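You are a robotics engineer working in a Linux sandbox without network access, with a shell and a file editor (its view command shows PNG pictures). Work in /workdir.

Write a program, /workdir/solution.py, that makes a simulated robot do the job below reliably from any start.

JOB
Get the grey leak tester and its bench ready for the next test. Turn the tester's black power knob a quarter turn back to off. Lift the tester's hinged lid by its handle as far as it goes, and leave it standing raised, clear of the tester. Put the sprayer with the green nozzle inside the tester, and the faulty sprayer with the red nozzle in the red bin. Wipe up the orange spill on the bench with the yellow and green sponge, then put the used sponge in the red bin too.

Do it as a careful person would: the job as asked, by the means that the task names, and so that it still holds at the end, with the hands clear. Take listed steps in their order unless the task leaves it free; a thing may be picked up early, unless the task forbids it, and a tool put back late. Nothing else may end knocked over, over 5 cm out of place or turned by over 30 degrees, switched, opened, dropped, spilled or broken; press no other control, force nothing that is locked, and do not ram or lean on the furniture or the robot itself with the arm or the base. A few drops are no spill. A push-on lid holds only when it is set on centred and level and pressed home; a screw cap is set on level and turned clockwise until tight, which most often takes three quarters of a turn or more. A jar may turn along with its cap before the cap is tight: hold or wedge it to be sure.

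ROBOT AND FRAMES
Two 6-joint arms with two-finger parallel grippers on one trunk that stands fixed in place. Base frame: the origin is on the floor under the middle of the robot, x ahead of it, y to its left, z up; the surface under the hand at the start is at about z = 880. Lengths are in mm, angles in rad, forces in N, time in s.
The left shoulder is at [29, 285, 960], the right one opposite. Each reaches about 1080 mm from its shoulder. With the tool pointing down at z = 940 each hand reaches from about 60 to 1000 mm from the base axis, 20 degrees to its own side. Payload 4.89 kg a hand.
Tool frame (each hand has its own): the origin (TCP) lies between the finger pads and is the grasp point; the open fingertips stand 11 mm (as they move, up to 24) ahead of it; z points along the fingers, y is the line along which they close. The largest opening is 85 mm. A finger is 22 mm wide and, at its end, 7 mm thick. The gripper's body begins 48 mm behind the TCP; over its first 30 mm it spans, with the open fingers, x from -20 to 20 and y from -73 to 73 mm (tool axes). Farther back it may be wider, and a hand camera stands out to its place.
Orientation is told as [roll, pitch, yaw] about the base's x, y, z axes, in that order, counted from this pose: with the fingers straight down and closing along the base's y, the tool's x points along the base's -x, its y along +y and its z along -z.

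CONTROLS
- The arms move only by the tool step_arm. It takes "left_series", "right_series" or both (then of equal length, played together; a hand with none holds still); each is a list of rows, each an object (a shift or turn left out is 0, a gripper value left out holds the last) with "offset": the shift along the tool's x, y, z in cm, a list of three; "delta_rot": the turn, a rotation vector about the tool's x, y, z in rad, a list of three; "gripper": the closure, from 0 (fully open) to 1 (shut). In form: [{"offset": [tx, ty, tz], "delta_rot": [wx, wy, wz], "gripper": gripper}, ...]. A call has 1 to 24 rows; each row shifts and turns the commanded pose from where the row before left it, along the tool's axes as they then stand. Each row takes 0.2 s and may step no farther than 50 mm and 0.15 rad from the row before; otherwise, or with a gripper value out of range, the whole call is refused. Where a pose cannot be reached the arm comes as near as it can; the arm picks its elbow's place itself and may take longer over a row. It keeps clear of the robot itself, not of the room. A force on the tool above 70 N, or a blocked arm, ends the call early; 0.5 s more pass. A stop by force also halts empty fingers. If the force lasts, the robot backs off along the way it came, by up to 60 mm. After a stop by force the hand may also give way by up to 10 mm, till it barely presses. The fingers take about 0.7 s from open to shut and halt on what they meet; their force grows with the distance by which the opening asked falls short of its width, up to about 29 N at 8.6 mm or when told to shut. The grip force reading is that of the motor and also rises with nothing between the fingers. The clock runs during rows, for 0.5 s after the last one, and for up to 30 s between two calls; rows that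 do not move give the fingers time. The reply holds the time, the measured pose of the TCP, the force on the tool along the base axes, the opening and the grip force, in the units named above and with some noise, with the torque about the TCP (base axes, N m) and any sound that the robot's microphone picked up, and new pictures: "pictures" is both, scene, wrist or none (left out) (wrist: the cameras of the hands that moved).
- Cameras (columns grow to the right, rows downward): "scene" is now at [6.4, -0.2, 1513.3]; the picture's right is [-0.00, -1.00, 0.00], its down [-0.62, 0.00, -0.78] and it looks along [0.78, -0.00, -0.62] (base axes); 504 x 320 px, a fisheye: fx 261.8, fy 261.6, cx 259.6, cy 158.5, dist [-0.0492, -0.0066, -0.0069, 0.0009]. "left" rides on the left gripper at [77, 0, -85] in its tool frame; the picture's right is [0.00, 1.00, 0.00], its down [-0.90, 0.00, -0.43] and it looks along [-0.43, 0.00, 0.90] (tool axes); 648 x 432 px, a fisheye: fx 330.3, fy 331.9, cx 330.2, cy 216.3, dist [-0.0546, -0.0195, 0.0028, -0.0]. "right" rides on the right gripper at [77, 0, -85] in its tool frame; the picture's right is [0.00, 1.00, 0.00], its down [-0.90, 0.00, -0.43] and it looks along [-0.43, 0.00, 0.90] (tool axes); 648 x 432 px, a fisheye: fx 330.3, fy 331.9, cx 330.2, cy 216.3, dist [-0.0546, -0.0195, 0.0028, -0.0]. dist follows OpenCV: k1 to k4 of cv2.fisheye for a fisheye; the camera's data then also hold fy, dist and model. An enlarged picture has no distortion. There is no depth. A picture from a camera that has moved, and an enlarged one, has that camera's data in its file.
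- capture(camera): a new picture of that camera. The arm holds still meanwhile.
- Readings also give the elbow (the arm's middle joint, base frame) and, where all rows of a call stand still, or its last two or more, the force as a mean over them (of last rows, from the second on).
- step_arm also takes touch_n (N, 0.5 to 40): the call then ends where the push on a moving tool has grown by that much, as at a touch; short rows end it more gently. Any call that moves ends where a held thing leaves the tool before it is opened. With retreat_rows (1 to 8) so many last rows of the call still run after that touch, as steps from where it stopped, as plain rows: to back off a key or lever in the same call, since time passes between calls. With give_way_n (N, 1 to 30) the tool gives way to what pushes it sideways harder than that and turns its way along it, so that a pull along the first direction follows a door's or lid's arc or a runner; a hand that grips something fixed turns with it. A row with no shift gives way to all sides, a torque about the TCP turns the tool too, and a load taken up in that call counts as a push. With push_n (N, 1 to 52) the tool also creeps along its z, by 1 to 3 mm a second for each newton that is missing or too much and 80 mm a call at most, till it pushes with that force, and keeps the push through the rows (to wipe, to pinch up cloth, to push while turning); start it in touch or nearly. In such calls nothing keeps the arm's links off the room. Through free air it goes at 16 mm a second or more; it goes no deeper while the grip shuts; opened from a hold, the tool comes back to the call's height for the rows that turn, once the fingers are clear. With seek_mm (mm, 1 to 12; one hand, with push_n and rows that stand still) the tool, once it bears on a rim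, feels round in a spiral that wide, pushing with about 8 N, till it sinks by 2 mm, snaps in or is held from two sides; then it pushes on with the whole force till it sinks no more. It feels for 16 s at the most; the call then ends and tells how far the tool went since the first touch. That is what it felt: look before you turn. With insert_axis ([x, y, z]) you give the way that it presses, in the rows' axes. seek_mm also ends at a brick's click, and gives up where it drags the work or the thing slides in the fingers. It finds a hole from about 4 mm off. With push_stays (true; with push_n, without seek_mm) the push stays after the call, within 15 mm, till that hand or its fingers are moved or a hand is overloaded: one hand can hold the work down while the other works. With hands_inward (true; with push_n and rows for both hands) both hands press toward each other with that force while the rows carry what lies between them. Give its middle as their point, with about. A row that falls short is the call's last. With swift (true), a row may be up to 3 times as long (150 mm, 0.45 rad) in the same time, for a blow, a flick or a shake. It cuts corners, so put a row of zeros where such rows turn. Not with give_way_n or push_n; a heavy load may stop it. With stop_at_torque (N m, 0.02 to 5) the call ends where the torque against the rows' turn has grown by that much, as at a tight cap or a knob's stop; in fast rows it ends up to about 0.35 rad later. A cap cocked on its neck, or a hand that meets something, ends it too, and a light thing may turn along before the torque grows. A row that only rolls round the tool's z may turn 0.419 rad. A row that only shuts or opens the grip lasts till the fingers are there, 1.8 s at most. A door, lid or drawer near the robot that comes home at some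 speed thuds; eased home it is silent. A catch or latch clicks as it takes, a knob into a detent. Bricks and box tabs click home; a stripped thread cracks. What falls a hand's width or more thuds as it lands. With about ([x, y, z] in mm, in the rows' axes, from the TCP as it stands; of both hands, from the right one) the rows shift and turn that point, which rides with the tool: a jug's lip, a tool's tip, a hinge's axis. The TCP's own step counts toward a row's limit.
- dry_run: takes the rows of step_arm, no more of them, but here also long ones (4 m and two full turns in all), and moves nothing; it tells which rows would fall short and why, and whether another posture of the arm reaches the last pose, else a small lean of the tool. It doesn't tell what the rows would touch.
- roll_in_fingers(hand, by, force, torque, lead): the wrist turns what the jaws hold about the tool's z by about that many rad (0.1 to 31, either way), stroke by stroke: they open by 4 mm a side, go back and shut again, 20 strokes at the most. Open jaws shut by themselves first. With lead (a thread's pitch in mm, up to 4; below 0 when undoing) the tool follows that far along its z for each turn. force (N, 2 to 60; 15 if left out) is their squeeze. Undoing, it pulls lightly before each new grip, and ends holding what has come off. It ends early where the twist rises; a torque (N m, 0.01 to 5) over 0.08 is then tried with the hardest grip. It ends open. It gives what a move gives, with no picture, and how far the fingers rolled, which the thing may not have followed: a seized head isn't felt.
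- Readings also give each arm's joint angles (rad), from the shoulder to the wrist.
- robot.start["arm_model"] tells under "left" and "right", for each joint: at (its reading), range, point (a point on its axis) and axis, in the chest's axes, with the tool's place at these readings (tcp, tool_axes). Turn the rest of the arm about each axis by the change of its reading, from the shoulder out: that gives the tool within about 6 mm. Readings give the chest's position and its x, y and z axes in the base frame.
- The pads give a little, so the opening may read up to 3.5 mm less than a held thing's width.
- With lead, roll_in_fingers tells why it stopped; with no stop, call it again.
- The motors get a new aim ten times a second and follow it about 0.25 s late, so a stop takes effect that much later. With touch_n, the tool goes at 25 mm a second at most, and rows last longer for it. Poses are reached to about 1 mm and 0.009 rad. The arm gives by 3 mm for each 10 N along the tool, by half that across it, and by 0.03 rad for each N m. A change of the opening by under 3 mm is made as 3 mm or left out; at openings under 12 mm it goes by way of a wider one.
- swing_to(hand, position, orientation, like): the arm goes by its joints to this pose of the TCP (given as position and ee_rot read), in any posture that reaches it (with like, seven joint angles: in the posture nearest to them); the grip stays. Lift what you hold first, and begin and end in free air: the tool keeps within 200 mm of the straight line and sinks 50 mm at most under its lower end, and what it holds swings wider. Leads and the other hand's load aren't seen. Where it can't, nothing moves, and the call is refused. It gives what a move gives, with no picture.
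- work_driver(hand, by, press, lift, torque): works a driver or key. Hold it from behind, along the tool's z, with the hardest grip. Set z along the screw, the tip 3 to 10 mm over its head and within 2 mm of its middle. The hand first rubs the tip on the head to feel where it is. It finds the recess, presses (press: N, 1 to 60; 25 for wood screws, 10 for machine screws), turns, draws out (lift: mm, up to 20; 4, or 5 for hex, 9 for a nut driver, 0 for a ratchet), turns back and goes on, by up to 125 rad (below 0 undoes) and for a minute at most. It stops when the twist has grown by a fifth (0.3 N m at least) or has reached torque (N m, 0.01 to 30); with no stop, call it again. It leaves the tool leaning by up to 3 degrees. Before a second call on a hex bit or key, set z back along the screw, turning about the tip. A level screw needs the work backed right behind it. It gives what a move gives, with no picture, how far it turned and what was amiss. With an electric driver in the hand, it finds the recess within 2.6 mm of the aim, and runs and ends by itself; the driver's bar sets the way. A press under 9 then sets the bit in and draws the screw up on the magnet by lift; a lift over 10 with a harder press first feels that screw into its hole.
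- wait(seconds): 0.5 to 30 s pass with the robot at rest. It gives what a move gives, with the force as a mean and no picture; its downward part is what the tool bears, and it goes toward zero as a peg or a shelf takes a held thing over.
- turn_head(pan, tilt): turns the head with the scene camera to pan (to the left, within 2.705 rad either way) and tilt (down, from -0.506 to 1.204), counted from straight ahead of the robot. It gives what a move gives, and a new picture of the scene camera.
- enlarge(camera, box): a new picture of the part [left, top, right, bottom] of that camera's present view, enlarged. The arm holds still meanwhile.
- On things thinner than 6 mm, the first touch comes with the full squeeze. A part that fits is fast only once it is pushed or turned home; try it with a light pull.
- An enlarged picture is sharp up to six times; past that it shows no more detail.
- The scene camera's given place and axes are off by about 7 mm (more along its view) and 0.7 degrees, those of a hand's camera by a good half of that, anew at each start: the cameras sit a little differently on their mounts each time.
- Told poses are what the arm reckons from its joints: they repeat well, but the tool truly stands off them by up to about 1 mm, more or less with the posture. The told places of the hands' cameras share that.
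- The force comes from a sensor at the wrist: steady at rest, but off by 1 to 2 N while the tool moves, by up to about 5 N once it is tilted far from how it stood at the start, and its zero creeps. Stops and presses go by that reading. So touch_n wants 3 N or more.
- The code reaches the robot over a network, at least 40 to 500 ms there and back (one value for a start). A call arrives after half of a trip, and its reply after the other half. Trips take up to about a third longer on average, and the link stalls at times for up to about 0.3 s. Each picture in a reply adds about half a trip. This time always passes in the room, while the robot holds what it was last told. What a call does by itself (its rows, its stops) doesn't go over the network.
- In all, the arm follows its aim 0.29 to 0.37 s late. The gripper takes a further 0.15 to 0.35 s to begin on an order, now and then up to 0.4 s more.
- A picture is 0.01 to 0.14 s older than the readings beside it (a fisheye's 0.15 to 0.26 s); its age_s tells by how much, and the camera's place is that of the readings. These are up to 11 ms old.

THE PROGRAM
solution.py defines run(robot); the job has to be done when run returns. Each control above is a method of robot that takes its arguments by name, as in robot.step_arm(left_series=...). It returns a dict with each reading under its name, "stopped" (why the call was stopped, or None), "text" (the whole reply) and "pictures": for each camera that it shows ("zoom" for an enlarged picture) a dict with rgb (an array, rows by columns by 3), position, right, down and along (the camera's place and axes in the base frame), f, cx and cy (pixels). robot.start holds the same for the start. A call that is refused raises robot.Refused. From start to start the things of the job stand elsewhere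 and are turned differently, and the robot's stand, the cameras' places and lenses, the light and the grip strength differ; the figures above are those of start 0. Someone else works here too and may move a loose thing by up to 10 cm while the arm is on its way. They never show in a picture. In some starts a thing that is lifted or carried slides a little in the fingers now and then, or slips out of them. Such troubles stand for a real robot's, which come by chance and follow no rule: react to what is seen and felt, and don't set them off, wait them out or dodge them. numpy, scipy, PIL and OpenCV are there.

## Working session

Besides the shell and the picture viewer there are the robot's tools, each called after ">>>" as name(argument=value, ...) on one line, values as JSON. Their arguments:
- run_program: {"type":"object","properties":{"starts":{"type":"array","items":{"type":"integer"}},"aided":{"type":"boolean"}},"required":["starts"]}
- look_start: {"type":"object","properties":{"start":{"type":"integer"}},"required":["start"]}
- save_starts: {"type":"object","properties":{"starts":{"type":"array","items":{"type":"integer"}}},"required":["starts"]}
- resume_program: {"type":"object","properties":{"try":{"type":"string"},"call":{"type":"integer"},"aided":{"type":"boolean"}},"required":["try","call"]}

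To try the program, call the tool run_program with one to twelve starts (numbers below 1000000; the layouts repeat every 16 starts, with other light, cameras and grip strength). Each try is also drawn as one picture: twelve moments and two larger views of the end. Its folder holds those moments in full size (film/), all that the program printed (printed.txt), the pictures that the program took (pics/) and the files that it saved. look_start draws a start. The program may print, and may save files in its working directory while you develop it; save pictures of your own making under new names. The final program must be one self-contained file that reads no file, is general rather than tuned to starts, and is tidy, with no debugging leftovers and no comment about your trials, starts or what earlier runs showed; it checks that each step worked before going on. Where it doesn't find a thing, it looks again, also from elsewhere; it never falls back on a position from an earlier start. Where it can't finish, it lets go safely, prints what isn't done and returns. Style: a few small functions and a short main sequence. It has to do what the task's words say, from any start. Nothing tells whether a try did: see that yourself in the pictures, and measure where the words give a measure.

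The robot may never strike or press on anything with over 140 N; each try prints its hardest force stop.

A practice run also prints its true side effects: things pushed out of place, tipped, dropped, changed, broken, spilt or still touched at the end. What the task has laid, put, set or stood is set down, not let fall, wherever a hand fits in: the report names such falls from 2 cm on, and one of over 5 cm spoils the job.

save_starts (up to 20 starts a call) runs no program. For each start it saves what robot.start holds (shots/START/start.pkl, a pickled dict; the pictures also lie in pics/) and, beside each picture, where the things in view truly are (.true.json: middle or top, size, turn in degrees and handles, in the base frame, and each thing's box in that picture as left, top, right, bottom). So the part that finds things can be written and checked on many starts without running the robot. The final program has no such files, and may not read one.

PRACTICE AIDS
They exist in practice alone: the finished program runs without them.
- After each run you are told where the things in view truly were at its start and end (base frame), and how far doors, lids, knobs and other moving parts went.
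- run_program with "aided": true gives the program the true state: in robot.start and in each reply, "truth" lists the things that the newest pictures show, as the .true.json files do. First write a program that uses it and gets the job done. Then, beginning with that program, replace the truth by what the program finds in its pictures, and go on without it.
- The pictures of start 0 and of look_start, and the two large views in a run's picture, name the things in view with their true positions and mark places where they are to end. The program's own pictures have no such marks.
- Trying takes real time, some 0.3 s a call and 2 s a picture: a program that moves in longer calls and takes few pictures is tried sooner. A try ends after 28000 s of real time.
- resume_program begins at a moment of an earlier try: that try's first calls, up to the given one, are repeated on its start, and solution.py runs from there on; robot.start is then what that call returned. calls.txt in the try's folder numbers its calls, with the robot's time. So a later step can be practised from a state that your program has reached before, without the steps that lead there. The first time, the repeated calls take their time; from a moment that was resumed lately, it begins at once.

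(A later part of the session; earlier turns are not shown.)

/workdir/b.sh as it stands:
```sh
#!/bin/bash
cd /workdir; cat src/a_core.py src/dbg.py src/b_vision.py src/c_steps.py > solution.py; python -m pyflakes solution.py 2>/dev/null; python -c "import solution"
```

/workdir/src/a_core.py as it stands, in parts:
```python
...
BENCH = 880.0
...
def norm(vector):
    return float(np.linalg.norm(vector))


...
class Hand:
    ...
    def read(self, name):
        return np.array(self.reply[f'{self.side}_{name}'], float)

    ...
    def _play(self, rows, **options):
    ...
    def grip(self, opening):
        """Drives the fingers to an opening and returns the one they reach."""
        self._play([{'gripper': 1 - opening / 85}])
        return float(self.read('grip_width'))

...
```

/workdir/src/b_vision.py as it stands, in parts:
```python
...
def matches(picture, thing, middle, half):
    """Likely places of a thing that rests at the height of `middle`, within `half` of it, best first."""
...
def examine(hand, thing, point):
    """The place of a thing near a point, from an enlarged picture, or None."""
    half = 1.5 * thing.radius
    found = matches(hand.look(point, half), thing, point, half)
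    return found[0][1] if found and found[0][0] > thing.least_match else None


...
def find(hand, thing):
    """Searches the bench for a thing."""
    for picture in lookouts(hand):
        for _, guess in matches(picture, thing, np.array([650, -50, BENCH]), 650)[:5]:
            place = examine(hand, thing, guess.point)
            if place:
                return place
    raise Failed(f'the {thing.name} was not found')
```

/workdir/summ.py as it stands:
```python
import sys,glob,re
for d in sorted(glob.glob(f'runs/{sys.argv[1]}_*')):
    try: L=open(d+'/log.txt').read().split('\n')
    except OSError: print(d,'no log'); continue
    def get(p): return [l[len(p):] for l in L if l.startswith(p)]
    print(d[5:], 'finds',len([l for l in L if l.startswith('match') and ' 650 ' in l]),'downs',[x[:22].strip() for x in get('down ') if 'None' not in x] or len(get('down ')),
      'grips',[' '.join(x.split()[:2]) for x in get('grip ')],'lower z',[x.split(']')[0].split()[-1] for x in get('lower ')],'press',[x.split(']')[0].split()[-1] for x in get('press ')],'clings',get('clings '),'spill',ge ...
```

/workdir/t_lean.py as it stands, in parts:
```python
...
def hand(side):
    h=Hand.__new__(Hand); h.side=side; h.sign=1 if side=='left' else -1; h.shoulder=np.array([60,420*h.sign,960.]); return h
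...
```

View /workdir/v/t.png

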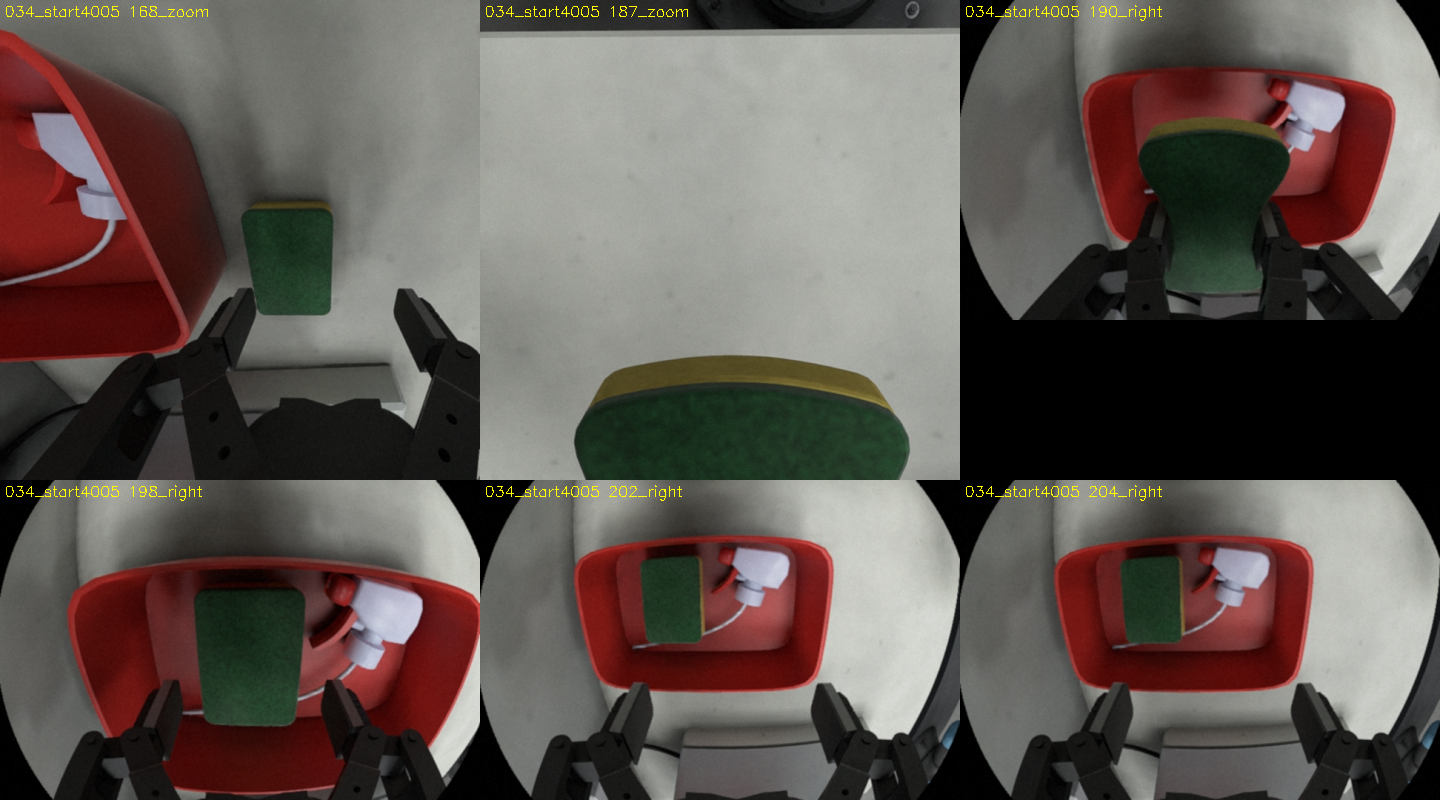

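```bash
cd /workdir && python - <<'EOF'
def sub(path, old, new):
    s = open(path).read()
    assert s.count(old) == 1, (path, old, s.count(old))
    open(path, 'w').write(s.replace(old, new))
sub('src/a_core.py',"self._play([{'gripper': 1 - opening / 85}])","self._play([{'gripper': 1 - opening / 85}] * 4)")
EOF
./b.sh; cat >> summ.py <<'EOF'
    seq={}
    for l in L:
        m=re.match(r'match (.*?) ([\d.]+) \[([\d.]+).*?\] \[(.*)\]',l)
        if m and m[2]!='650' and float(m[3])>0.8: seq.setdefault(m[1][-12:],[]).append([float(v) for v in m[4].split(',')][:2])
        m=re.match(r'bin below (\S+) \[(.*)\]',l)
        if m: seq.setdefault('red bin',[]).append([float(v) for v in m[2].split()][:2])
    for k,v in seq.items():
        if max(max(abs(a[0]-v[0][0]),abs(a[1]-v[0][1])) for a in v)>16: print('    JUMP',k,v)
EOF
python summ.py 034 | grep JUMP; sed -n 1,30p runs/034_start8044/log.txt | cut -c1-130 | grep match
```

```text
    JUMP sponge [[878.0, 727.0], [613.5, -494.7], [627.6, -483.4], [637.5, -489.0], [638.0, -488.7]]
match tester 650 [0.7] [650.1, 203.9, 880.0, -2.2, 1.0]
match tester 210.0 [0.92] [651.7, 205.6, 880.0, -0.5, 1.0]
match tester 210.0 [0.85] [647.5, 210.6, 880.0, 0.0, 1.0]
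match power knob 75.0 [0.9] [647.5, 282.6, 880.0, -90.0, 1.0]
match sprayer with the green nozzle 650 [0.77, 0.47, 0.15] [553.0, -55.0, 880.0, 168.9, -1.0]
match sprayer with the green nozzle 112.5 [0.93] [507.2, -46.7, 880.0, -4.5, 1.0]
match sprayer with the green nozzle 112.5 [0.93] [506.8, -46.2, 880.0, -3.3, 1.0]
match red bin 650 [0.99] [878.1, -197.4, 880.0, 0.5, 1.0]
match red bin 285.0 [0.99] [878.3, -196.5, 880.0, 0.5, 1.0]
match sprayer with the red nozzle 650 [0.69] [449.8, 217.8, 880.0, 0.2, 1.0]
match sprayer with the red nozzle 112.5 [0.87] [451.3, 220.1, 880.0, 1.1, 1.0]
match sprayer with the red nozzle 112.5 [0.94, 0.67] [454.7, 219.0, 880.0, 0.2, 1.0]
```

```bash
cd /workdir && grep "match sponge" runs/034_start10014/log.txt; grep -h "match sponge 135" runs/034_*/log.txt | awk '{print $4}' | sort | uniq -c;  grep -h "match sprayer.*112" runs/034_*/log.txt | awk '{print $5,$8}' | sort | uniq -c; grep -h "match tester 210\|match power\|bin 285" runs/034_*/log.txt | sed 's/\] \[.*//' | sort | uniq -c; grep -h calibrate runs/034_*/log.txt | awk '{print $NF}' | sort -n | tail -3
```

```text
match sponge 650 [0.84, 0.79, 0.79] [799.5, 610.1, 880.0, 57.8, 1.0]
match sponge 135.0 [0.81, 0.73] [878.0, 727.0, 880.0, 54.9, 1.0]
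match sponge 135.0 [0.82] [613.5, -494.7, 880.0, -40.7, 1.0]
match sponge 135.0 [0.71] [328.5, 500.8, 880.0, 82.2, 1.0]
match sponge 650 [0.92] [627.0, -479.0, 880.0, 23.3, 1.0]
match sponge 135.0 [0.96] [627.6, -483.4, 880.0, 13.3, 1.0]
match sponge 135.0 [0.99] [637.5, -489.0, 880.0, 12.7, 1.0]
match sponge 135.0 [0.99] [638.0, -488.7, 880.0, 12.7, 1.0]
      2 [0.71]
      1 [0.72]
      1 [0.81,
      1 [0.82]
      1 [0.95]
      3 [0.96]
      7 [0.97]
      9 [0.98]
      7 [0.99]
      1 []
      2 green [0.92]
     14 green [0.93]
      8 green [0.94]
      1 red [0.82,
      1 red [0.83,
      1 red [0.84,
      2 red [0.85,
      1 red [0.85]
      3 red [0.86]
      1 red [0.87]
      1 red [0.91,
      1 red [0.91]
     15 red [0.94,
      1 match power knob 75.0 [0.87
      3 match power knob 75.0 [0.88
      4 match power knob 75.0 [0.89
      3 match power knob 75.0 [0.9
      1 match power knob 75.0 [0.91
      1 match red bin 285.0 [0.98
     11 match red bin 285.0 [0.99
      1 match tester 210.0 [0.83
      2 match tester 210.0 [0.84
      3 match tester 210.0 [0.85
      3 match tester 210.0 [0.86
      3 match tester 210.0 [0.87
      4 match tester 210.0 [0.88
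      1 match tester 210.0 [0.89
      1 match tester 210.0 [0.9
      2 match tester 210.0 [0.91
      3 match tester 210.0 [0.92
      1 match tester 210.0 [0.93
1.31
1.33
1.33
```

```bash
cd /workdir && python - <<'EOF'
def sub(path, old, new):
    s = open(path).read()
    assert s.count(old) == 1, (path, old, s.count(old))
    open(path, 'w').write(s.replace(old, new))
sub('src/b_vision.py',"""        for _, guess in matches(picture, thing, np.array([650, -50, BENCH]), 650)[:5]:
            place = examine(hand, thing, guess.point)
""","""        guesses = [guess for _, guess in matches(picture, thing, np.array([650, -50, BENCH]), 650)]
        for guess in [guess for guess in guesses if norm(guess.point - hand.shoulder) < 1100][:5]:
            place = examine(hand, thing, guess.point)
""")
EOF
./b.sh; cat >> summ.py <<'EOF'
    n=int(d.split('start')[1])%16
    T=[(598,335,706,-399),(648,385,465,-360),(498,385,504,-344),(698,335,720,-178),(648,335,611,-496),(598,385,654,-51),(598,335,505,-357),(648,335,592,-443),(698,335,532,-420),(698,335,675,-314),(598,335,555,-348),(698,385,676,-265),(648,285,765,-441),(598,385,686,-322),(598,285,642,-489),(648,335,675,-207)][n]
    exp={'green nozzle':(T[0]-141.5,T[1]-331.5),'e red nozzle':(T[0]-193,T[1]-65),'red bin':(T[0]+237,T[1]-486),'sponge':T[2:]}
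    for k,e in exp.items():
        if k in seq and max(abs(seq[k][-1][0]-e[0]),abs(seq[k][-1][1]-e[1]))>7: print('    MOVED',k,e,seq[k][-1])
EOF
python summ.py 034 | grep -c MOVED
```

```text
0
```

>>> run_program(starts=[100001,200002,300007,400008,500009,600010,700011,800012,900003,123456,654321,777777])

```text
start 100001: the program ran to its end; ended at 349 s after 178 calls; force stops 0; side effects: none; picture: runs/035_start100001/film.png
truly, at the start (base frame, mm): tester power switch middle [648.0, 385.0, 944.0], turned to 90.0 degrees (shut 0.0, open 90.0); tester lid middle [805.0, 270.0, 1109.0], turned to -0.0 degrees (shut 0.0, open 100.0); green tipped sprayer middle [496.0, 111.0, 891.0], turned -95.0 degrees; red tipped sprayer middle [439.0, 375.0, 891.0], turned -90.0 degrees; red reject bin top [885.0, -100.0, 883.0], turned -90.0 degrees; sponge middle [465.0, -360.0, 896.0]
truly, at the end (base frame, mm): tester power switch middle [648.0, 385.0, 944.0], turned to 0.0 degrees (shut 0.0, open 90.0); tester lid middle [941.0, 270.0, 1233.0], turned to 100.0 degrees (shut 0.0, open 100.0); green tipped sprayer middle [834.0, 277.0, 943.0], turned -124.0 degrees; tester chamber top [808.0, 270.0, 932.0], turned -90.0 degrees; red tipped sprayer middle [884.0, -97.0, 895.0], turned 175.0 degrees; red reject bin top [883.0, -100.0, 883.0], turned -90.0 degrees; sponge middle [919.0, -106.0, 900.0]
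truly, parts that move: tester power switch turns from 0 (shut) to 90 (open) degrees: 90 at the start, -0 to 90 on the way, 0 at the end; tester lid turns from 0 (shut) to 100 (open) degrees: -0 at the start, -0 to 100 on the way, 100 at the end; sprayer trigger turns from 0 (shut) to 20 (open) degrees: -0 at the start, -0 to -0 on the way, -0 at the end; sprayer trigger turns from 0 (shut) to 20 (open) degrees: -0 at the start, -0 to -0 on the way, -0 at the end; test button slides from 0 (shut) to 4 (open) mm: -0 at the start, -0 to -0 on the way, -0 at the end; top drawer slides from 0 (shut) to 420 (open) mm: 0 at the start, 0 to 0 on the way, 0 at the end; sprayer trigger turns from 0 (shut) to 20 (open) degrees: -0 at the start, -0 to -0 on the way, -0 at the end; middle drawer slides from 0 (shut) to 420 (open) mm: 0 at the start, 0 to 0 on the way, 0 at the end

start 200002: the program ran to its end; ended at 324 s after 163 calls; force stops 0; side effects: none; picture: runs/035_start200002/film.png
truly, at the start (base frame, mm): tester power switch middle [498.0, 385.0, 944.0], turned to 90.0 degrees (shut 0.0, open 90.0); tester lid middle [655.0, 270.0, 1109.0], turned to -0.0 degrees (shut 0.0, open 100.0); green tipped sprayer middle [346.0, 111.0, 891.0], turned -95.0 degrees; red tipped sprayer middle [289.0, 375.0, 891.0], turned -90.0 degrees; red reject bin top [735.0, -100.0, 883.0], turned -90.0 degrees; sponge middle [504.0, -344.0, 896.0]
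truly, at the end (base frame, mm): tester power switch middle [498.0, 385.0, 944.0], turned to 0.0 degrees (shut 0.0, open 90.0); tester lid middle [791.0, 270.0, 1233.0], turned to 100.0 degrees (shut 0.0, open 100.0); green tipped sprayer middle [684.0, 278.0, 943.0], turned -124.0 degrees; tester chamber top [657.0, 270.0, 932.0], turned -90.0 degrees; red tipped sprayer middle [737.0, -98.0, 894.0], turned 174.0 degrees; red reject bin top [736.0, -100.0, 883.0], turned -90.0 degrees; sponge middle [768.0, -108.0, 904.0]
truly, parts that move: tester power switch turns from 0 (shut) to 90 (open) degrees: 90 at the start, -0 to 90 on the way, 0 at the end; tester lid turns from 0 (shut) to 100 (open) degrees: -0 at the start, -0 to 100 on the way, 100 at the end; test button slides from 0 (shut) to 4 (open) mm: -0 at the start, -0 to -0 on the way, -0 at the end; sprayer trigger turns from 0 (shut) to 20 (open) degrees: -0 at the start, -0 to -0 on the way, -0 at the end; sprayer trigger turns from 0 (shut) to 20 (open) degrees: -0 at the start, -0 to -0 on the way, -0 at the end; sprayer trigger turns from 0 (shut) to 20 (open) degrees: -0 at the start, -0 to -0 on the way, -0 at the end; top drawer slides from 0 (shut) to 420 (open) mm: 0 at the start, 0 to 0 on the way, 0 at the end; middle drawer slides from 0 (shut) to 420 (open) mm: 0 at the start, 0 to 0 on the way, 0 at the end

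start 300007: the program ran to its end; ended at 320 s after 166 calls; force stops 0; side effects: none; picture: runs/035_start300007/film.png
truly, at the start (base frame, mm): tester power switch middle [648.0, 335.0, 944.0], turned to 90.0 degrees (shut 0.0, open 90.0); tester lid middle [805.0, 220.0, 1109.0], turned to -0.0 degrees (shut 0.0, open 100.0); green tipped sprayer middle [496.0, 61.0, 891.0], turned -95.0 degrees; red tipped sprayer middle [439.0, 325.0, 891.0], turned -90.0 degrees; red reject bin top [885.0, -150.0, 883.0], turned -90.0 degrees; sponge middle [592.0, -443.0, 896.0]
truly, at the end (base frame, mm): tester power switch middle [648.0, 335.0, 944.0], turned to 0.0 degrees (shut 0.0, open 90.0); tester lid middle [941.0, 220.0, 1233.0], turned to 100.0 degrees (shut 0.0, open 100.0); green tipped sprayer middle [835.0, 225.0, 943.0], turned -123.0 degrees; tester chamber top [808.0, 220.0, 932.0], turned -90.0 degrees; red tipped sprayer middle [884.0, -147.0, 895.0], turned 174.0 degrees; red reject bin top [883.0, -150.0, 883.0], turned -90.0 degrees; sponge middle [919.0, -157.0, 900.0]
truly, parts that move: tester power switch turns from 0 (shut) to 90 (open) degrees: 90 at the start, -0 to 90 on the way, 0 at the end; tester lid turns from 0 (shut) to 100 (open) degrees: -0 at the start, -0 to 100 on the way, 100 at the end; sprayer trigger turns from 0 (shut) to 20 (open) degrees: -0 at the start, -0 to -0 on the way, -0 at the end; sprayer trigger turns from 0 (shut) to 20 (open) degrees: -0 at the start, -0 to -0 on the way, -0 at the end; test button slides from 0 (shut) to 4 (open) mm: -0 at the start, -0 to -0 on the way, -0 at the end; top drawer slides from 0 (shut) to 420 (open) mm: 0 at the start, 0 to 0 on the way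, 0 at the end; sprayer trigger turns from 0 (shut) to 20 (open) degrees: -0 at the start, -0 to -0 on the way, -0 at the end; middle drawer slides from 0 (shut) to 420 (open) mm: 0 at the start, 0 to 0 on the way, 0 at the end

start 400008: the program ran to its end; ended at 354 s after 162 calls; force stops 0; side effects: none; picture: runs/035_start400008/film.png
truly, at the start (base frame, mm): tester power switch middle [698.0, 335.0, 944.0], turned to 90.0 degrees (shut 0.0, open 90.0); tester lid middle [855.0, 220.0, 1109.0], turned to -0.0 degrees (shut 0.0, open 100.0); green tipped sprayer middle [546.0, 61.0, 891.0], turned -95.0 degrees; red tipped sprayer middle [489.0, 325.0, 891.0], turned -90.0 degrees; red reject bin top [935.0, -150.0, 883.0], turned -90.0 degrees; sponge middle [532.0, -420.0, 896.0]
truly, at the end (base frame, mm): tester power switch middle [698.0, 335.0, 944.0], turned to 0.0 degrees (shut 0.0, open 90.0); tester lid middle [991.0, 220.0, 1233.0], turned to 100.0 degrees (shut 0.0, open 100.0); green tipped sprayer middle [884.0, 225.0, 943.0], turned -124.0 degrees; tester chamber top [858.0, 220.0, 932.0], turned -90.0 degrees; red tipped sprayer middle [933.0, -147.0, 895.0], turned 175.0 degrees; red reject bin top [934.0, -150.0, 883.0], turned -90.0 degrees; sponge middle [972.0, -156.0, 900.0]
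truly, parts that move: tester power switch turns from 0 (shut) to 90 (open) degrees: 90 at the start, -0 to 90 on the way, 0 at the end; tester lid turns from 0 (shut) to 100 (open) degrees: -0 at the start, -0 to 100 on the way, 100 at the end; sprayer trigger turns from 0 (shut) to 20 (open) degrees: -0 at the start, -0 to -0 on the way, -0 at the end; sprayer trigger turns from 0 (shut) to 20 (open) degrees: -0 at the start, -0 to -0 on the way, -0 at the end; test button slides from 0 (shut) to 4 (open) mm: -0 at the start, -0 to -0 on the way, -0 at the end; top drawer slides from 0 (shut) to 420 (open) mm: 0 at the start, 0 to 0 on the way, 0 at the end; sprayer trigger turns from 0 (shut) to 20 (open) degrees: -0 at the start, -0 to -0 on the way, -0 at the end; middle drawer slides from 0 (shut) to 420 (open) mm: 0 at the start, 0 to 0 on the way, 0 at the end

start 500009: the program ran to its end; ended at 337 s after 169 calls; force stops 0; side effects: none; picture: runs/035_start500009/film.png
truly, at the start (base frame, mm): tester power switch middle [698.0, 335.0, 944.0], turned to 90.0 degrees (shut 0.0, open 90.0); tester lid middle [855.0, 220.0, 1109.0], turned to -0.0 degrees (shut 0.0, open 100.0); green tipped sprayer middle [546.0, 61.0, 891.0], turned -95.0 degrees; red tipped sprayer middle [489.0, 325.0, 891.0], turned -90.0 degrees; red reject bin top [935.0, -150.0, 883.0], turned -90.0 degrees; sponge middle [675.0, -314.0, 896.0]
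truly, at the end (base frame, mm): tester power switch middle [698.0, 335.0, 944.0], turned to 0.0 degrees (shut 0.0, open 90.0); tester lid middle [991.0, 220.0, 1233.0], turned to 100.0 degrees (shut 0.0, open 100.0); green tipped sprayer middle [883.0, 227.0, 943.0], turned -125.0 degrees; tester chamber top [858.0, 220.0, 932.0], turned -90.0 degrees; red tipped sprayer middle [931.0, -148.0, 895.0], turned 175.0 degrees; red reject bin top [934.0, -150.0, 883.0], turned -90.0 degrees; sponge middle [970.0, -158.0, 900.0]
truly, parts that move: tester power switch turns from 0 (shut) to 90 (open) degrees: 90 at the start, -0 to 90 on the way, 0 at the end; tester lid turns from 0 (shut) to 100 (open) degrees: -0 at the start, -0 to 100 on the way, 100 at the end; sprayer trigger turns from 0 (shut) to 20 (open) degrees: -0 at the start, -0 to -0 on the way, -0 at the end; sprayer trigger turns from 0 (shut) to 20 (open) degrees: -0 at the start, -0 to -0 on the way, -0 at the end; test button slides from 0 (shut) to 4 (open) mm: -0 at the start, -0 to -0 on the way, -0 at the end; top drawer slides from 0 (shut) to 420 (open) mm: 0 at the start, 0 to 0 on the way, 0 at the end; sprayer trigger turns from 0 (shut) to 20 (open) degrees: -0 at the start, -0 to -0 on the way, -0 at the end; middle drawer slides from 0 (shut) to 420 (open) mm: 0 at the start, 0 to 0 on the way, 0 at the end

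start 600010: the program ran to its end; ended at 351 s after 162 calls; force stops 0; side effects: none; picture: runs/035_start600010/film.png
truly, at the start (base frame, mm): tester power switch middle [598.0, 335.0, 944.0], turned to 90.0 degrees (shut 0.0, open 90.0); tester lid middle [755.0, 220.0, 1109.0], turned to -0.0 degrees (shut 0.0, open 100.0); green tipped sprayer middle [446.0, 61.0, 891.0], turned -95.0 degrees; red tipped sprayer middle [389.0, 325.0, 891.0], turned -90.0 degrees; red reject bin top [835.0, -150.0, 883.0], turned -90.0 degrees; sponge middle [555.0, -348.0, 896.0]
truly, at the end (base frame, mm): tester power switch middle [598.0, 335.0, 944.0], turned to 0.0 degrees (shut 0.0, open 90.0); tester lid middle [891.0, 220.0, 1233.0], turned to 100.0 degrees (shut 0.0, open 100.0); green tipped sprayer middle [783.0, 223.0, 943.0], turned -125.0 degrees; tester chamber top [758.0, 220.0, 932.0], turned -90.0 degrees; red reject bin top [834.0, -150.0, 883.0], turned -90.0 degrees; sponge middle [868.0, -160.0, 906.0]
truly, parts that move: tester power switch turns from 0 (shut) to 90 (open) degrees: 90 at the start, -0 to 90 on the way, 0 at the end; tester lid turns from 0 (shut) to 100 (open) degrees: -0 at the start, -0 to 100 on the way, 100 at the end; sprayer trigger turns from 0 (shut) to 20 (open) degrees: -0 at the start, -0 to -0 on the way, -0 at the end; sprayer trigger turns from 0 (shut) to 20 (open) degrees: -0 at the start, -0 to -0 on the way, -0 at the end; sprayer trigger turns from 0 (shut) to 20 (open) degrees: -0 at the start, -0 to -0 on the way, -0 at the end; test button slides from 0 (shut) to 4 (open) mm: -0 at the start, -0 to -0 on the way, -0 at the end; top drawer slides from 0 (shut) to 420 (open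) mm: 0 at the start, 0 to 0 on the way, 0 at the end; middle drawer slides from 0 (shut) to 420 (open) mm: 0 at the start, 0 to 0 on the way, 0 at the end

start 700011: the program ran to its end; ended at 328 s after 167 calls; force stops 0; side effects: none; picture: runs/035_start700011/film.png
truly, at the start (base frame, mm): tester power switch middle [698.0, 385.0, 944.0], turned to 90.0 degrees (shut 0.0, open 90.0); tester lid middle [855.0, 270.0, 1109.0], turned to -0.0 degrees (shut 0.0, open 100.0); green tipped sprayer middle [546.0, 111.0, 891.0], turned -95.0 degrees; red tipped sprayer middle [489.0, 375.0, 891.0], turned -90.0 degrees; red reject bin top [935.0, -100.0, 883.0], turned -90.0 degrees; sponge middle [676.0, -265.0, 896.0]
truly, at the end (base frame, mm): tester power switch middle [698.0, 385.0, 944.0], turned to 0.0 degrees (shut 0.0, open 90.0); tester lid middle [991.0, 270.0, 1233.0], turned to 100.0 degrees (shut 0.0, open 100.0); green tipped sprayer middle [881.0, 277.0, 943.0], turned -123.0 degrees; tester chamber top [857.0, 270.0, 932.0], turned -90.0 degrees; red tipped sprayer middle [931.0, -97.0, 895.0], turned 175.0 degrees; red reject bin top [934.0, -100.0, 883.0], turned -90.0 degrees; sponge middle [971.0, -104.0, 900.0]
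truly, parts that move: tester power switch turns from 0 (shut) to 90 (open) degrees: 90 at the start, -0 to 90 on the way, 0 at the end; tester lid turns from 0 (shut) to 100 (open) degrees: -0 at the start, -0 to 100 on the way, 100 at the end; sprayer trigger turns from 0 (shut) to 20 (open) degrees: -0 at the start, -0 to -0 on the way, -0 at the end; sprayer trigger turns from 0 (shut) to 20 (open) degrees: -0 at the start, -0 to -0 on the way, -0 at the end; test button slides from 0 (shut) to 4 (open) mm: -0 at the start, -0 to -0 on the way, -0 at the end; top drawer slides from 0 (shut) to 420 (open) mm: 0 at the start, 0 to 0 on the way, 0 at the end; sprayer trigger turns from 0 (shut) to 20 (open) degrees: -0 at the start, -0 to -0 on the way, -0 at the end; middle drawer slides from 0 (shut) to 420 (open) mm: 0 at the start, 0 to 0 on the way, 0 at the end

start 800012: the program ran to its end; ended at 320 s after 174 calls; force stops 0; side effects: none; picture: runs/035_start800012/film.png
truly, at the start (base frame, mm): tester power switch middle [648.0, 285.0, 944.0], turned to 90.0 degrees (shut 0.0, open 90.0); tester lid middle [805.0, 170.0, 1109.0], turned to -0.0 degrees (shut 0.0, open 100.0); green tipped sprayer middle [496.0, 11.0, 891.0], turned -95.0 degrees; red tipped sprayer middle [439.0, 275.0, 891.0], turned -90.0 degrees; red reject bin top [885.0, -200.0, 883.0], turned -90.0 degrees; sponge middle [765.0, -441.0, 896.0]
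truly, at the end (base frame, mm): tester power switch middle [648.0, 285.0, 944.0], turned to -0.0 degrees (shut 0.0, open 90.0); tester lid middle [941.0, 170.0, 1233.0], turned to 100.0 degrees (shut 0.0, open 100.0); green tipped sprayer middle [832.0, 176.0, 943.0], turned -123.0 degrees; tester chamber top [808.0, 170.0, 932.0], turned -90.0 degrees; red tipped sprayer middle [886.0, -200.0, 894.0], turned 172.0 degrees; red reject bin top [884.0, -200.0, 883.0], turned -90.0 degrees; sponge middle [917.0, -209.0, 905.0]
truly, parts that move: tester power switch turns from 0 (shut) to 90 (open) degrees: 90 at the start, -0 to 90 on the way, -0 at the end; tester lid turns from 0 (shut) to 100 (open) degrees: -0 at the start, -0 to 100 on the way, 100 at the end; sprayer trigger turns from 0 (shut) to 20 (open) degrees: -0 at the start, -0 to -0 on the way, -0 at the end; sprayer trigger turns from 0 (shut) to 20 (open) degrees: -0 at the start, -0 to -0 on the way, -0 at the end; test button slides from 0 (shut) to 4 (open) mm: -0 at the start, -0 to -0 on the way, -0 at the end; top drawer slides from 0 (shut) to 420 (open) mm: 0 at the start, 0 to 0 on the way, 0 at the end; sprayer trigger turns from 0 (shut) to 20 (open) degrees: -0 at the start, -0 to -0 on the way, -0 at the end; middle drawer slides from 0 (shut) to 420 (open) mm: 0 at the start, 0 to 0 on the way, 0 at the end

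start 900003: the program ran to its end; ended at 347 s after 172 calls; force stops 0; side effects: none; picture: runs/035_start900003/film.png
truly, at the start (base frame, mm): tester power switch middle [698.0, 335.0, 944.0], turned to 90.0 degrees (shut 0.0, open 90.0); tester lid middle [855.0, 220.0, 1109.0], turned to -0.0 degrees (shut 0.0, open 100.0); green tipped sprayer middle [546.0, 61.0, 891.0], turned -95.0 degrees; red tipped sprayer middle [489.0, 325.0, 891.0], turned -90.0 degrees; red reject bin top [935.0, -150.0, 883.0], turned -90.0 degrees; sponge middle [720.0, -178.0, 896.0]
truly, at the end (base frame, mm): tester power switch middle [698.0, 335.0, 944.0], turned to 0.0 degrees (shut 0.0, open 90.0); tester lid middle [991.0, 220.0, 1233.0], turned to 100.0 degrees (shut 0.0, open 100.0); green tipped sprayer middle [886.0, 228.0, 943.0], turned -125.0 degrees; tester chamber top [858.0, 220.0, 932.0], turned -90.0 degrees; red tipped sprayer middle [934.0, -148.0, 895.0], turned 174.0 degrees; red reject bin top [936.0, -150.0, 883.0], turned -90.0 degrees; sponge middle [971.0, -157.0, 900.0]
truly, parts that move: tester power switch turns from 0 (shut) to 90 (open) degrees: 90 at the start, -0 to 90 on the way, 0 at the end; tester lid turns from 0 (shut) to 100 (open) degrees: -0 at the start, -0 to 100 on the way, 100 at the end; sprayer trigger turns from 0 (shut) to 20 (open) degrees: -0 at the start, -0 to -0 on the way, -0 at the end; sprayer trigger turns from 0 (shut) to 20 (open) degrees: -0 at the start, -0 to -0 on the way, -0 at the end; test button slides from 0 (shut) to 4 (open) mm: -0 at the start, -0 to -0 on the way, -0 at the end; top drawer slides from 0 (shut) to 420 (open) mm: 0 at the start, 0 to 0 on the way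, 0 at the end; sprayer trigger turns from 0 (shut) to 20 (open) degrees: -0 at the start, -0 to -0 on the way, -0 at the end; middle drawer slides from 0 (shut) to 420 (open) mm: 0 at the start, 0 to 0 on the way, 0 at the end

start 123456: the program ran to its end; ended at 320 s after 168 calls; force stops 0; side effects: none; picture: runs/035_start123456/film.png
truly, at the start (base frame, mm): tester power switch middle [598.0, 335.0, 944.0], turned to 90.0 degrees (shut 0.0, open 90.0); tester lid middle [755.0, 220.0, 1109.0], turned to -0.0 degrees (shut 0.0, open 100.0); green tipped sprayer middle [446.0, 61.0, 891.0], turned -95.0 degrees; red tipped sprayer middle [389.0, 325.0, 891.0], turned -90.0 degrees; red reject bin top [835.0, -150.0, 883.0], turned -90.0 degrees; sponge middle [706.0, -399.0, 896.0]
truly, at the end (base frame, mm): tester power switch middle [598.0, 335.0, 944.0], turned to 0.0 degrees (shut 0.0, open 90.0); tester lid middle [891.0, 220.0, 1233.0], turned to 100.0 degrees (shut 0.0, open 100.0); green tipped sprayer middle [782.0, 226.0, 943.0], turned -123.0 degrees; tester chamber top [757.0, 220.0, 932.0], turned -90.0 degrees; red reject bin top [835.0, -150.0, 883.0], turned -90.0 degrees; sponge middle [870.0, -157.0, 906.0]
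truly, parts that move: tester power switch turns from 0 (shut) to 90 (open) degrees: 90 at the start, -0 to 90 on the way, 0 at the end; tester lid turns from 0 (shut) to 100 (open) degrees: -0 at the start, -0 to 100 on the way, 100 at the end; sprayer trigger turns from 0 (shut) to 20 (open) degrees: -0 at the start, -0 to -0 on the way, -0 at the end; sprayer trigger turns from 0 (shut) to 20 (open) degrees: -0 at the start, -0 to -0 on the way, -0 at the end; sprayer trigger turns from 0 (shut) to 20 (open) degrees: -0 at the start, -0 to -0 on the way, -0 at the end; test button slides from 0 (shut) to 4 (open) mm: -0 at the start, -0 to -0 on the way, -0 at the end; top drawer slides from 0 (shut) to 420 (open) mm: 0 at the start, 0 to 0 on the way, 0 at the end; middle drawer slides from 0 (shut) to 420 (open) mm: 0 at the start, 0 to 0 on the way, 0 at the end

start 654321: the program ran to its end; ended at 310 s after 163 calls; force stops 0; side effects: none; picture: runs/035_start654321/film.png
truly, at the start (base frame, mm): tester power switch middle [648.0, 385.0, 944.0], turned to 90.0 degrees (shut 0.0, open 90.0); tester lid middle [805.0, 270.0, 1109.0], turned to -0.0 degrees (shut 0.0, open 100.0); green tipped sprayer middle [496.0, 111.0, 891.0], turned -95.0 degrees; red tipped sprayer middle [439.0, 375.0, 891.0], turned -90.0 degrees; red reject bin top [885.0, -100.0, 883.0], turned -90.0 degrees; sponge middle [465.0, -360.0, 896.0]
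truly, at the end (base frame, mm): tester power switch middle [648.0, 385.0, 944.0], turned to 0.0 degrees (shut 0.0, open 90.0); tester lid middle [941.0, 270.0, 1233.0], turned to 100.0 degrees (shut 0.0, open 100.0); green tipped sprayer middle [835.0, 276.0, 943.0], turned -124.0 degrees; tester chamber top [808.0, 270.0, 932.0], turned -90.0 degrees; red reject bin top [883.0, -100.0, 883.0], turned -90.0 degrees; sponge middle [916.0, -109.0, 905.0]
truly, parts that move: tester power switch turns from 0 (shut) to 90 (open) degrees: 90 at the start, -0 to 90 on the way, 0 at the end; tester lid turns from 0 (shut) to 100 (open) degrees: -0 at the start, -0 to 100 on the way, 100 at the end; sprayer trigger turns from 0 (shut) to 20 (open) degrees: -0 at the start, -0 to -0 on the way, -0 at the end; sprayer trigger turns from 0 (shut) to 20 (open) degrees: -0 at the start, -0 to -0 on the way, -0 at the end; test button slides from 0 (shut) to 4 (open) mm: -0 at the start, -0 to -0 on the way, -0 at the end; top drawer slides from 0 (shut) to 420 (open) mm: 0 at the start, 0 to 0 on the way, 0 at the end; sprayer trigger turns from 0 (shut) to 20 (open) degrees: -0 at the start, -0 to -0 on the way, -0 at the end; middle drawer slides from 0 (shut) to 420 (open) mm: 0 at the start, 0 to 0 on the way, 0 at the end

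start 777777: the program ran to its end; ended at 307 s after 166 calls; force stops 0; side effects: none; picture: runs/035_start777777/film.png
truly, at the start (base frame, mm): tester power switch middle [648.0, 385.0, 944.0], turned to 90.0 degrees (shut 0.0, open 90.0); tester lid middle [805.0, 270.0, 1109.0], turned to -0.0 degrees (shut 0.0, open 100.0); green tipped sprayer middle [496.0, 111.0, 891.0], turned -95.0 degrees; red tipped sprayer middle [439.0, 375.0, 891.0], turned -90.0 degrees; red reject bin top [885.0, -100.0, 883.0], turned -90.0 degrees; sponge middle [465.0, -360.0, 896.0]
truly, at the end (base frame, mm): tester power switch middle [648.0, 385.0, 944.0], turned to 0.0 degrees (shut 0.0, open 90.0); tester lid middle [941.0, 270.0, 1233.0], turned to 100.0 degrees (shut 0.0, open 100.0); green tipped sprayer middle [831.0, 277.0, 943.0], turned -123.0 degrees; tester chamber top [808.0, 270.0, 932.0], turned -90.0 degrees; red tipped sprayer middle [885.0, -95.0, 895.0], turned 174.0 degrees; red reject bin top [883.0, -100.0, 883.0], turned -90.0 degrees; sponge middle [918.0, -107.0, 900.0]
truly, parts that move: tester power switch turns from 0 (shut) to 90 (open) degrees: 90 at the start, -0 to 90 on the way, 0 at the end; tester lid turns from 0 (shut) to 100 (open) degrees: -0 at the start, -0 to 100 on the way, 100 at the end; sprayer trigger turns from 0 (shut) to 20 (open) degrees: -0 at the start, -0 to -0 on the way, -0 at the end; sprayer trigger turns from 0 (shut) to 20 (open) degrees: -0 at the start, -0 to -0 on the way, -0 at the end; test button slides from 0 (shut) to 4 (open) mm: -0 at the start, -0 to -0 on the way, -0 at the end; top drawer slides from 0 (shut) to 420 (open) mm: 0 at the start, 0 to 0 on the way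, 0 at the end; sprayer trigger turns from 0 (shut) to 20 (open) degrees: -0 at the start, -0 to -0 on the way, -0 at the end; middle drawer slides from 0 (shut) to 420 (open) mm: 0 at the start, 0 to 0 on the way, 0 at the end
```

```bash
cd /workdir && cat b.sh mk.sh && wc -l src/*.py solution.py && python summ.py 035 | head -150
```

```text
#!/bin/bash
cd /workdir; cat src/a_core.py src/dbg.py src/b_vision.py src/c_steps.py > solution.py; python -m pyflakes solution.py 2>/dev/null; python -c "import solution"
#!/bin/bash
cat "$@" > /workdir/solution.py
  289 src/a_core.py
  162 src/b_vision.py
  423 src/c_steps.py
    7 src/dbg.py
    4 src/nodbg.py
    5 src/say.py
   10 src/x2.py
  881 solution.py
 1781 total
035_start100001 finds 5 downs 3 grips ['30.4 39.7', '30.4 40.0', '39.7 9.9'] lower z ['2.1', '-1.2', '3.4'] press ['910.1'] clings ['[5696]'] spill ['[(5918, array([ 533., -174.,  880.]))]', '[(5892, array([ 533., -174.,  880.]))]', '[]'] knobs 1 lid ['66']
035_start123456 finds 5 downs 3 grips ['30.4 21.9', '30.8 21.2', '41.3 8.8'] lower z ['0.9', '-3.4', '2.5'] press ['909.9'] clings ['[6407]'] spill ['[]'] knobs 1 lid ['68']
035_start200002 finds 5 downs 3 grips ['30.4 26.7', '30.8 26.4', '41.7 9.5'] lower z ['0.4', '-2.1', '2.8'] press ['909.5'] clings ['[6150]'] spill ['[]'] knobs 1 lid ['78']
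035_start300007 finds 5 downs 3 grips ['30.4 36.4', '30.4 36.6', '39.1 9.3'] lower z ['0.5', '-2.3', '3.1'] press ['909.9'] clings ['[5605]'] spill ['[]'] knobs 1 lid ['64']
035_start400008 finds 5 downs 3 grips ['30.4 34.3', '30.8 34.6', '40.1 9.1'] lower z ['0.3', '-4.5', '3.7'] press ['909.2'] clings ['[5509]'] spill ['[]'] knobs 1 lid ['62']
035_start500009 finds 5 downs 3 grips ['30.7 32.2', '30.7 31.8', '40.3 9.6'] lower z ['0.5', '-2.', '3.6'] press ['908.9'] clings ['[5576]'] spill ['[]'] knobs 1 lid ['62']
035_start600010 finds 5 downs 3 grips ['30.4 39.1', '30.4 39.1', '40.8 9.1'] lower z ['1.1', '0.1', '3.1'] press ['908.8'] clings ['[6388]'] spill ['[]'] knobs 1 lid ['68']
035_start654321 finds 5 downs 3 grips ['30.7 25.7', '30.3 26.6', '40.7 8.9'] lower z ['0.6', '-0.8', '3.'] press ['909.'] clings ['[6560]'] spill ['[]'] knobs 1 lid ['66']
035_start700011 finds 5 downs 3 grips ['30.4 30.5', '30.4 31.0', '40.9 9.6'] lower z ['1.1', '-3.1', '4.4', '3.3'] press ['908.9'] clings ['[5543]'] spill ['[]'] knobs 1 lid ['62']
035_start777777 finds 5 downs 3 grips ['30.4 23.0', '30.4 22.7', '40.7 8.8'] lower z ['0.6', '-0.8', '3.2'] press ['908.5'] clings ['[5629]'] spill ['[]'] knobs 1 lid ['66']
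035_start800012 finds 6 downs 3 grips ['30.4 34.9', '30.4 35.0', '40.3 9.5'] lower z ['0.8', '-4.', '2.6'] press ['909.2'] clings ['[6285]'] spill ['[]'] knobs 1 lid ['64']
    JUMP sponge [[778.4, -426.7], [759.9, -438.4], [763.8, -443.4], [763.6, -442.8]]
035_start900003 finds 5 downs 3 grips ['30.5 23.8', '31.2 24.1', '40.8 8.5'] lower z ['2.2', '-1.2', '3.5'] press ['909.'] clings ['[5541]'] spill ['[]'] knobs 1 lid ['62']
    JUMP red bin [[917.9, -155.2], [934.0, -153.5], [935.7, -153.5], [938.3, -153.5], [936.6, -153.5], [937.4, -153.5]]
```

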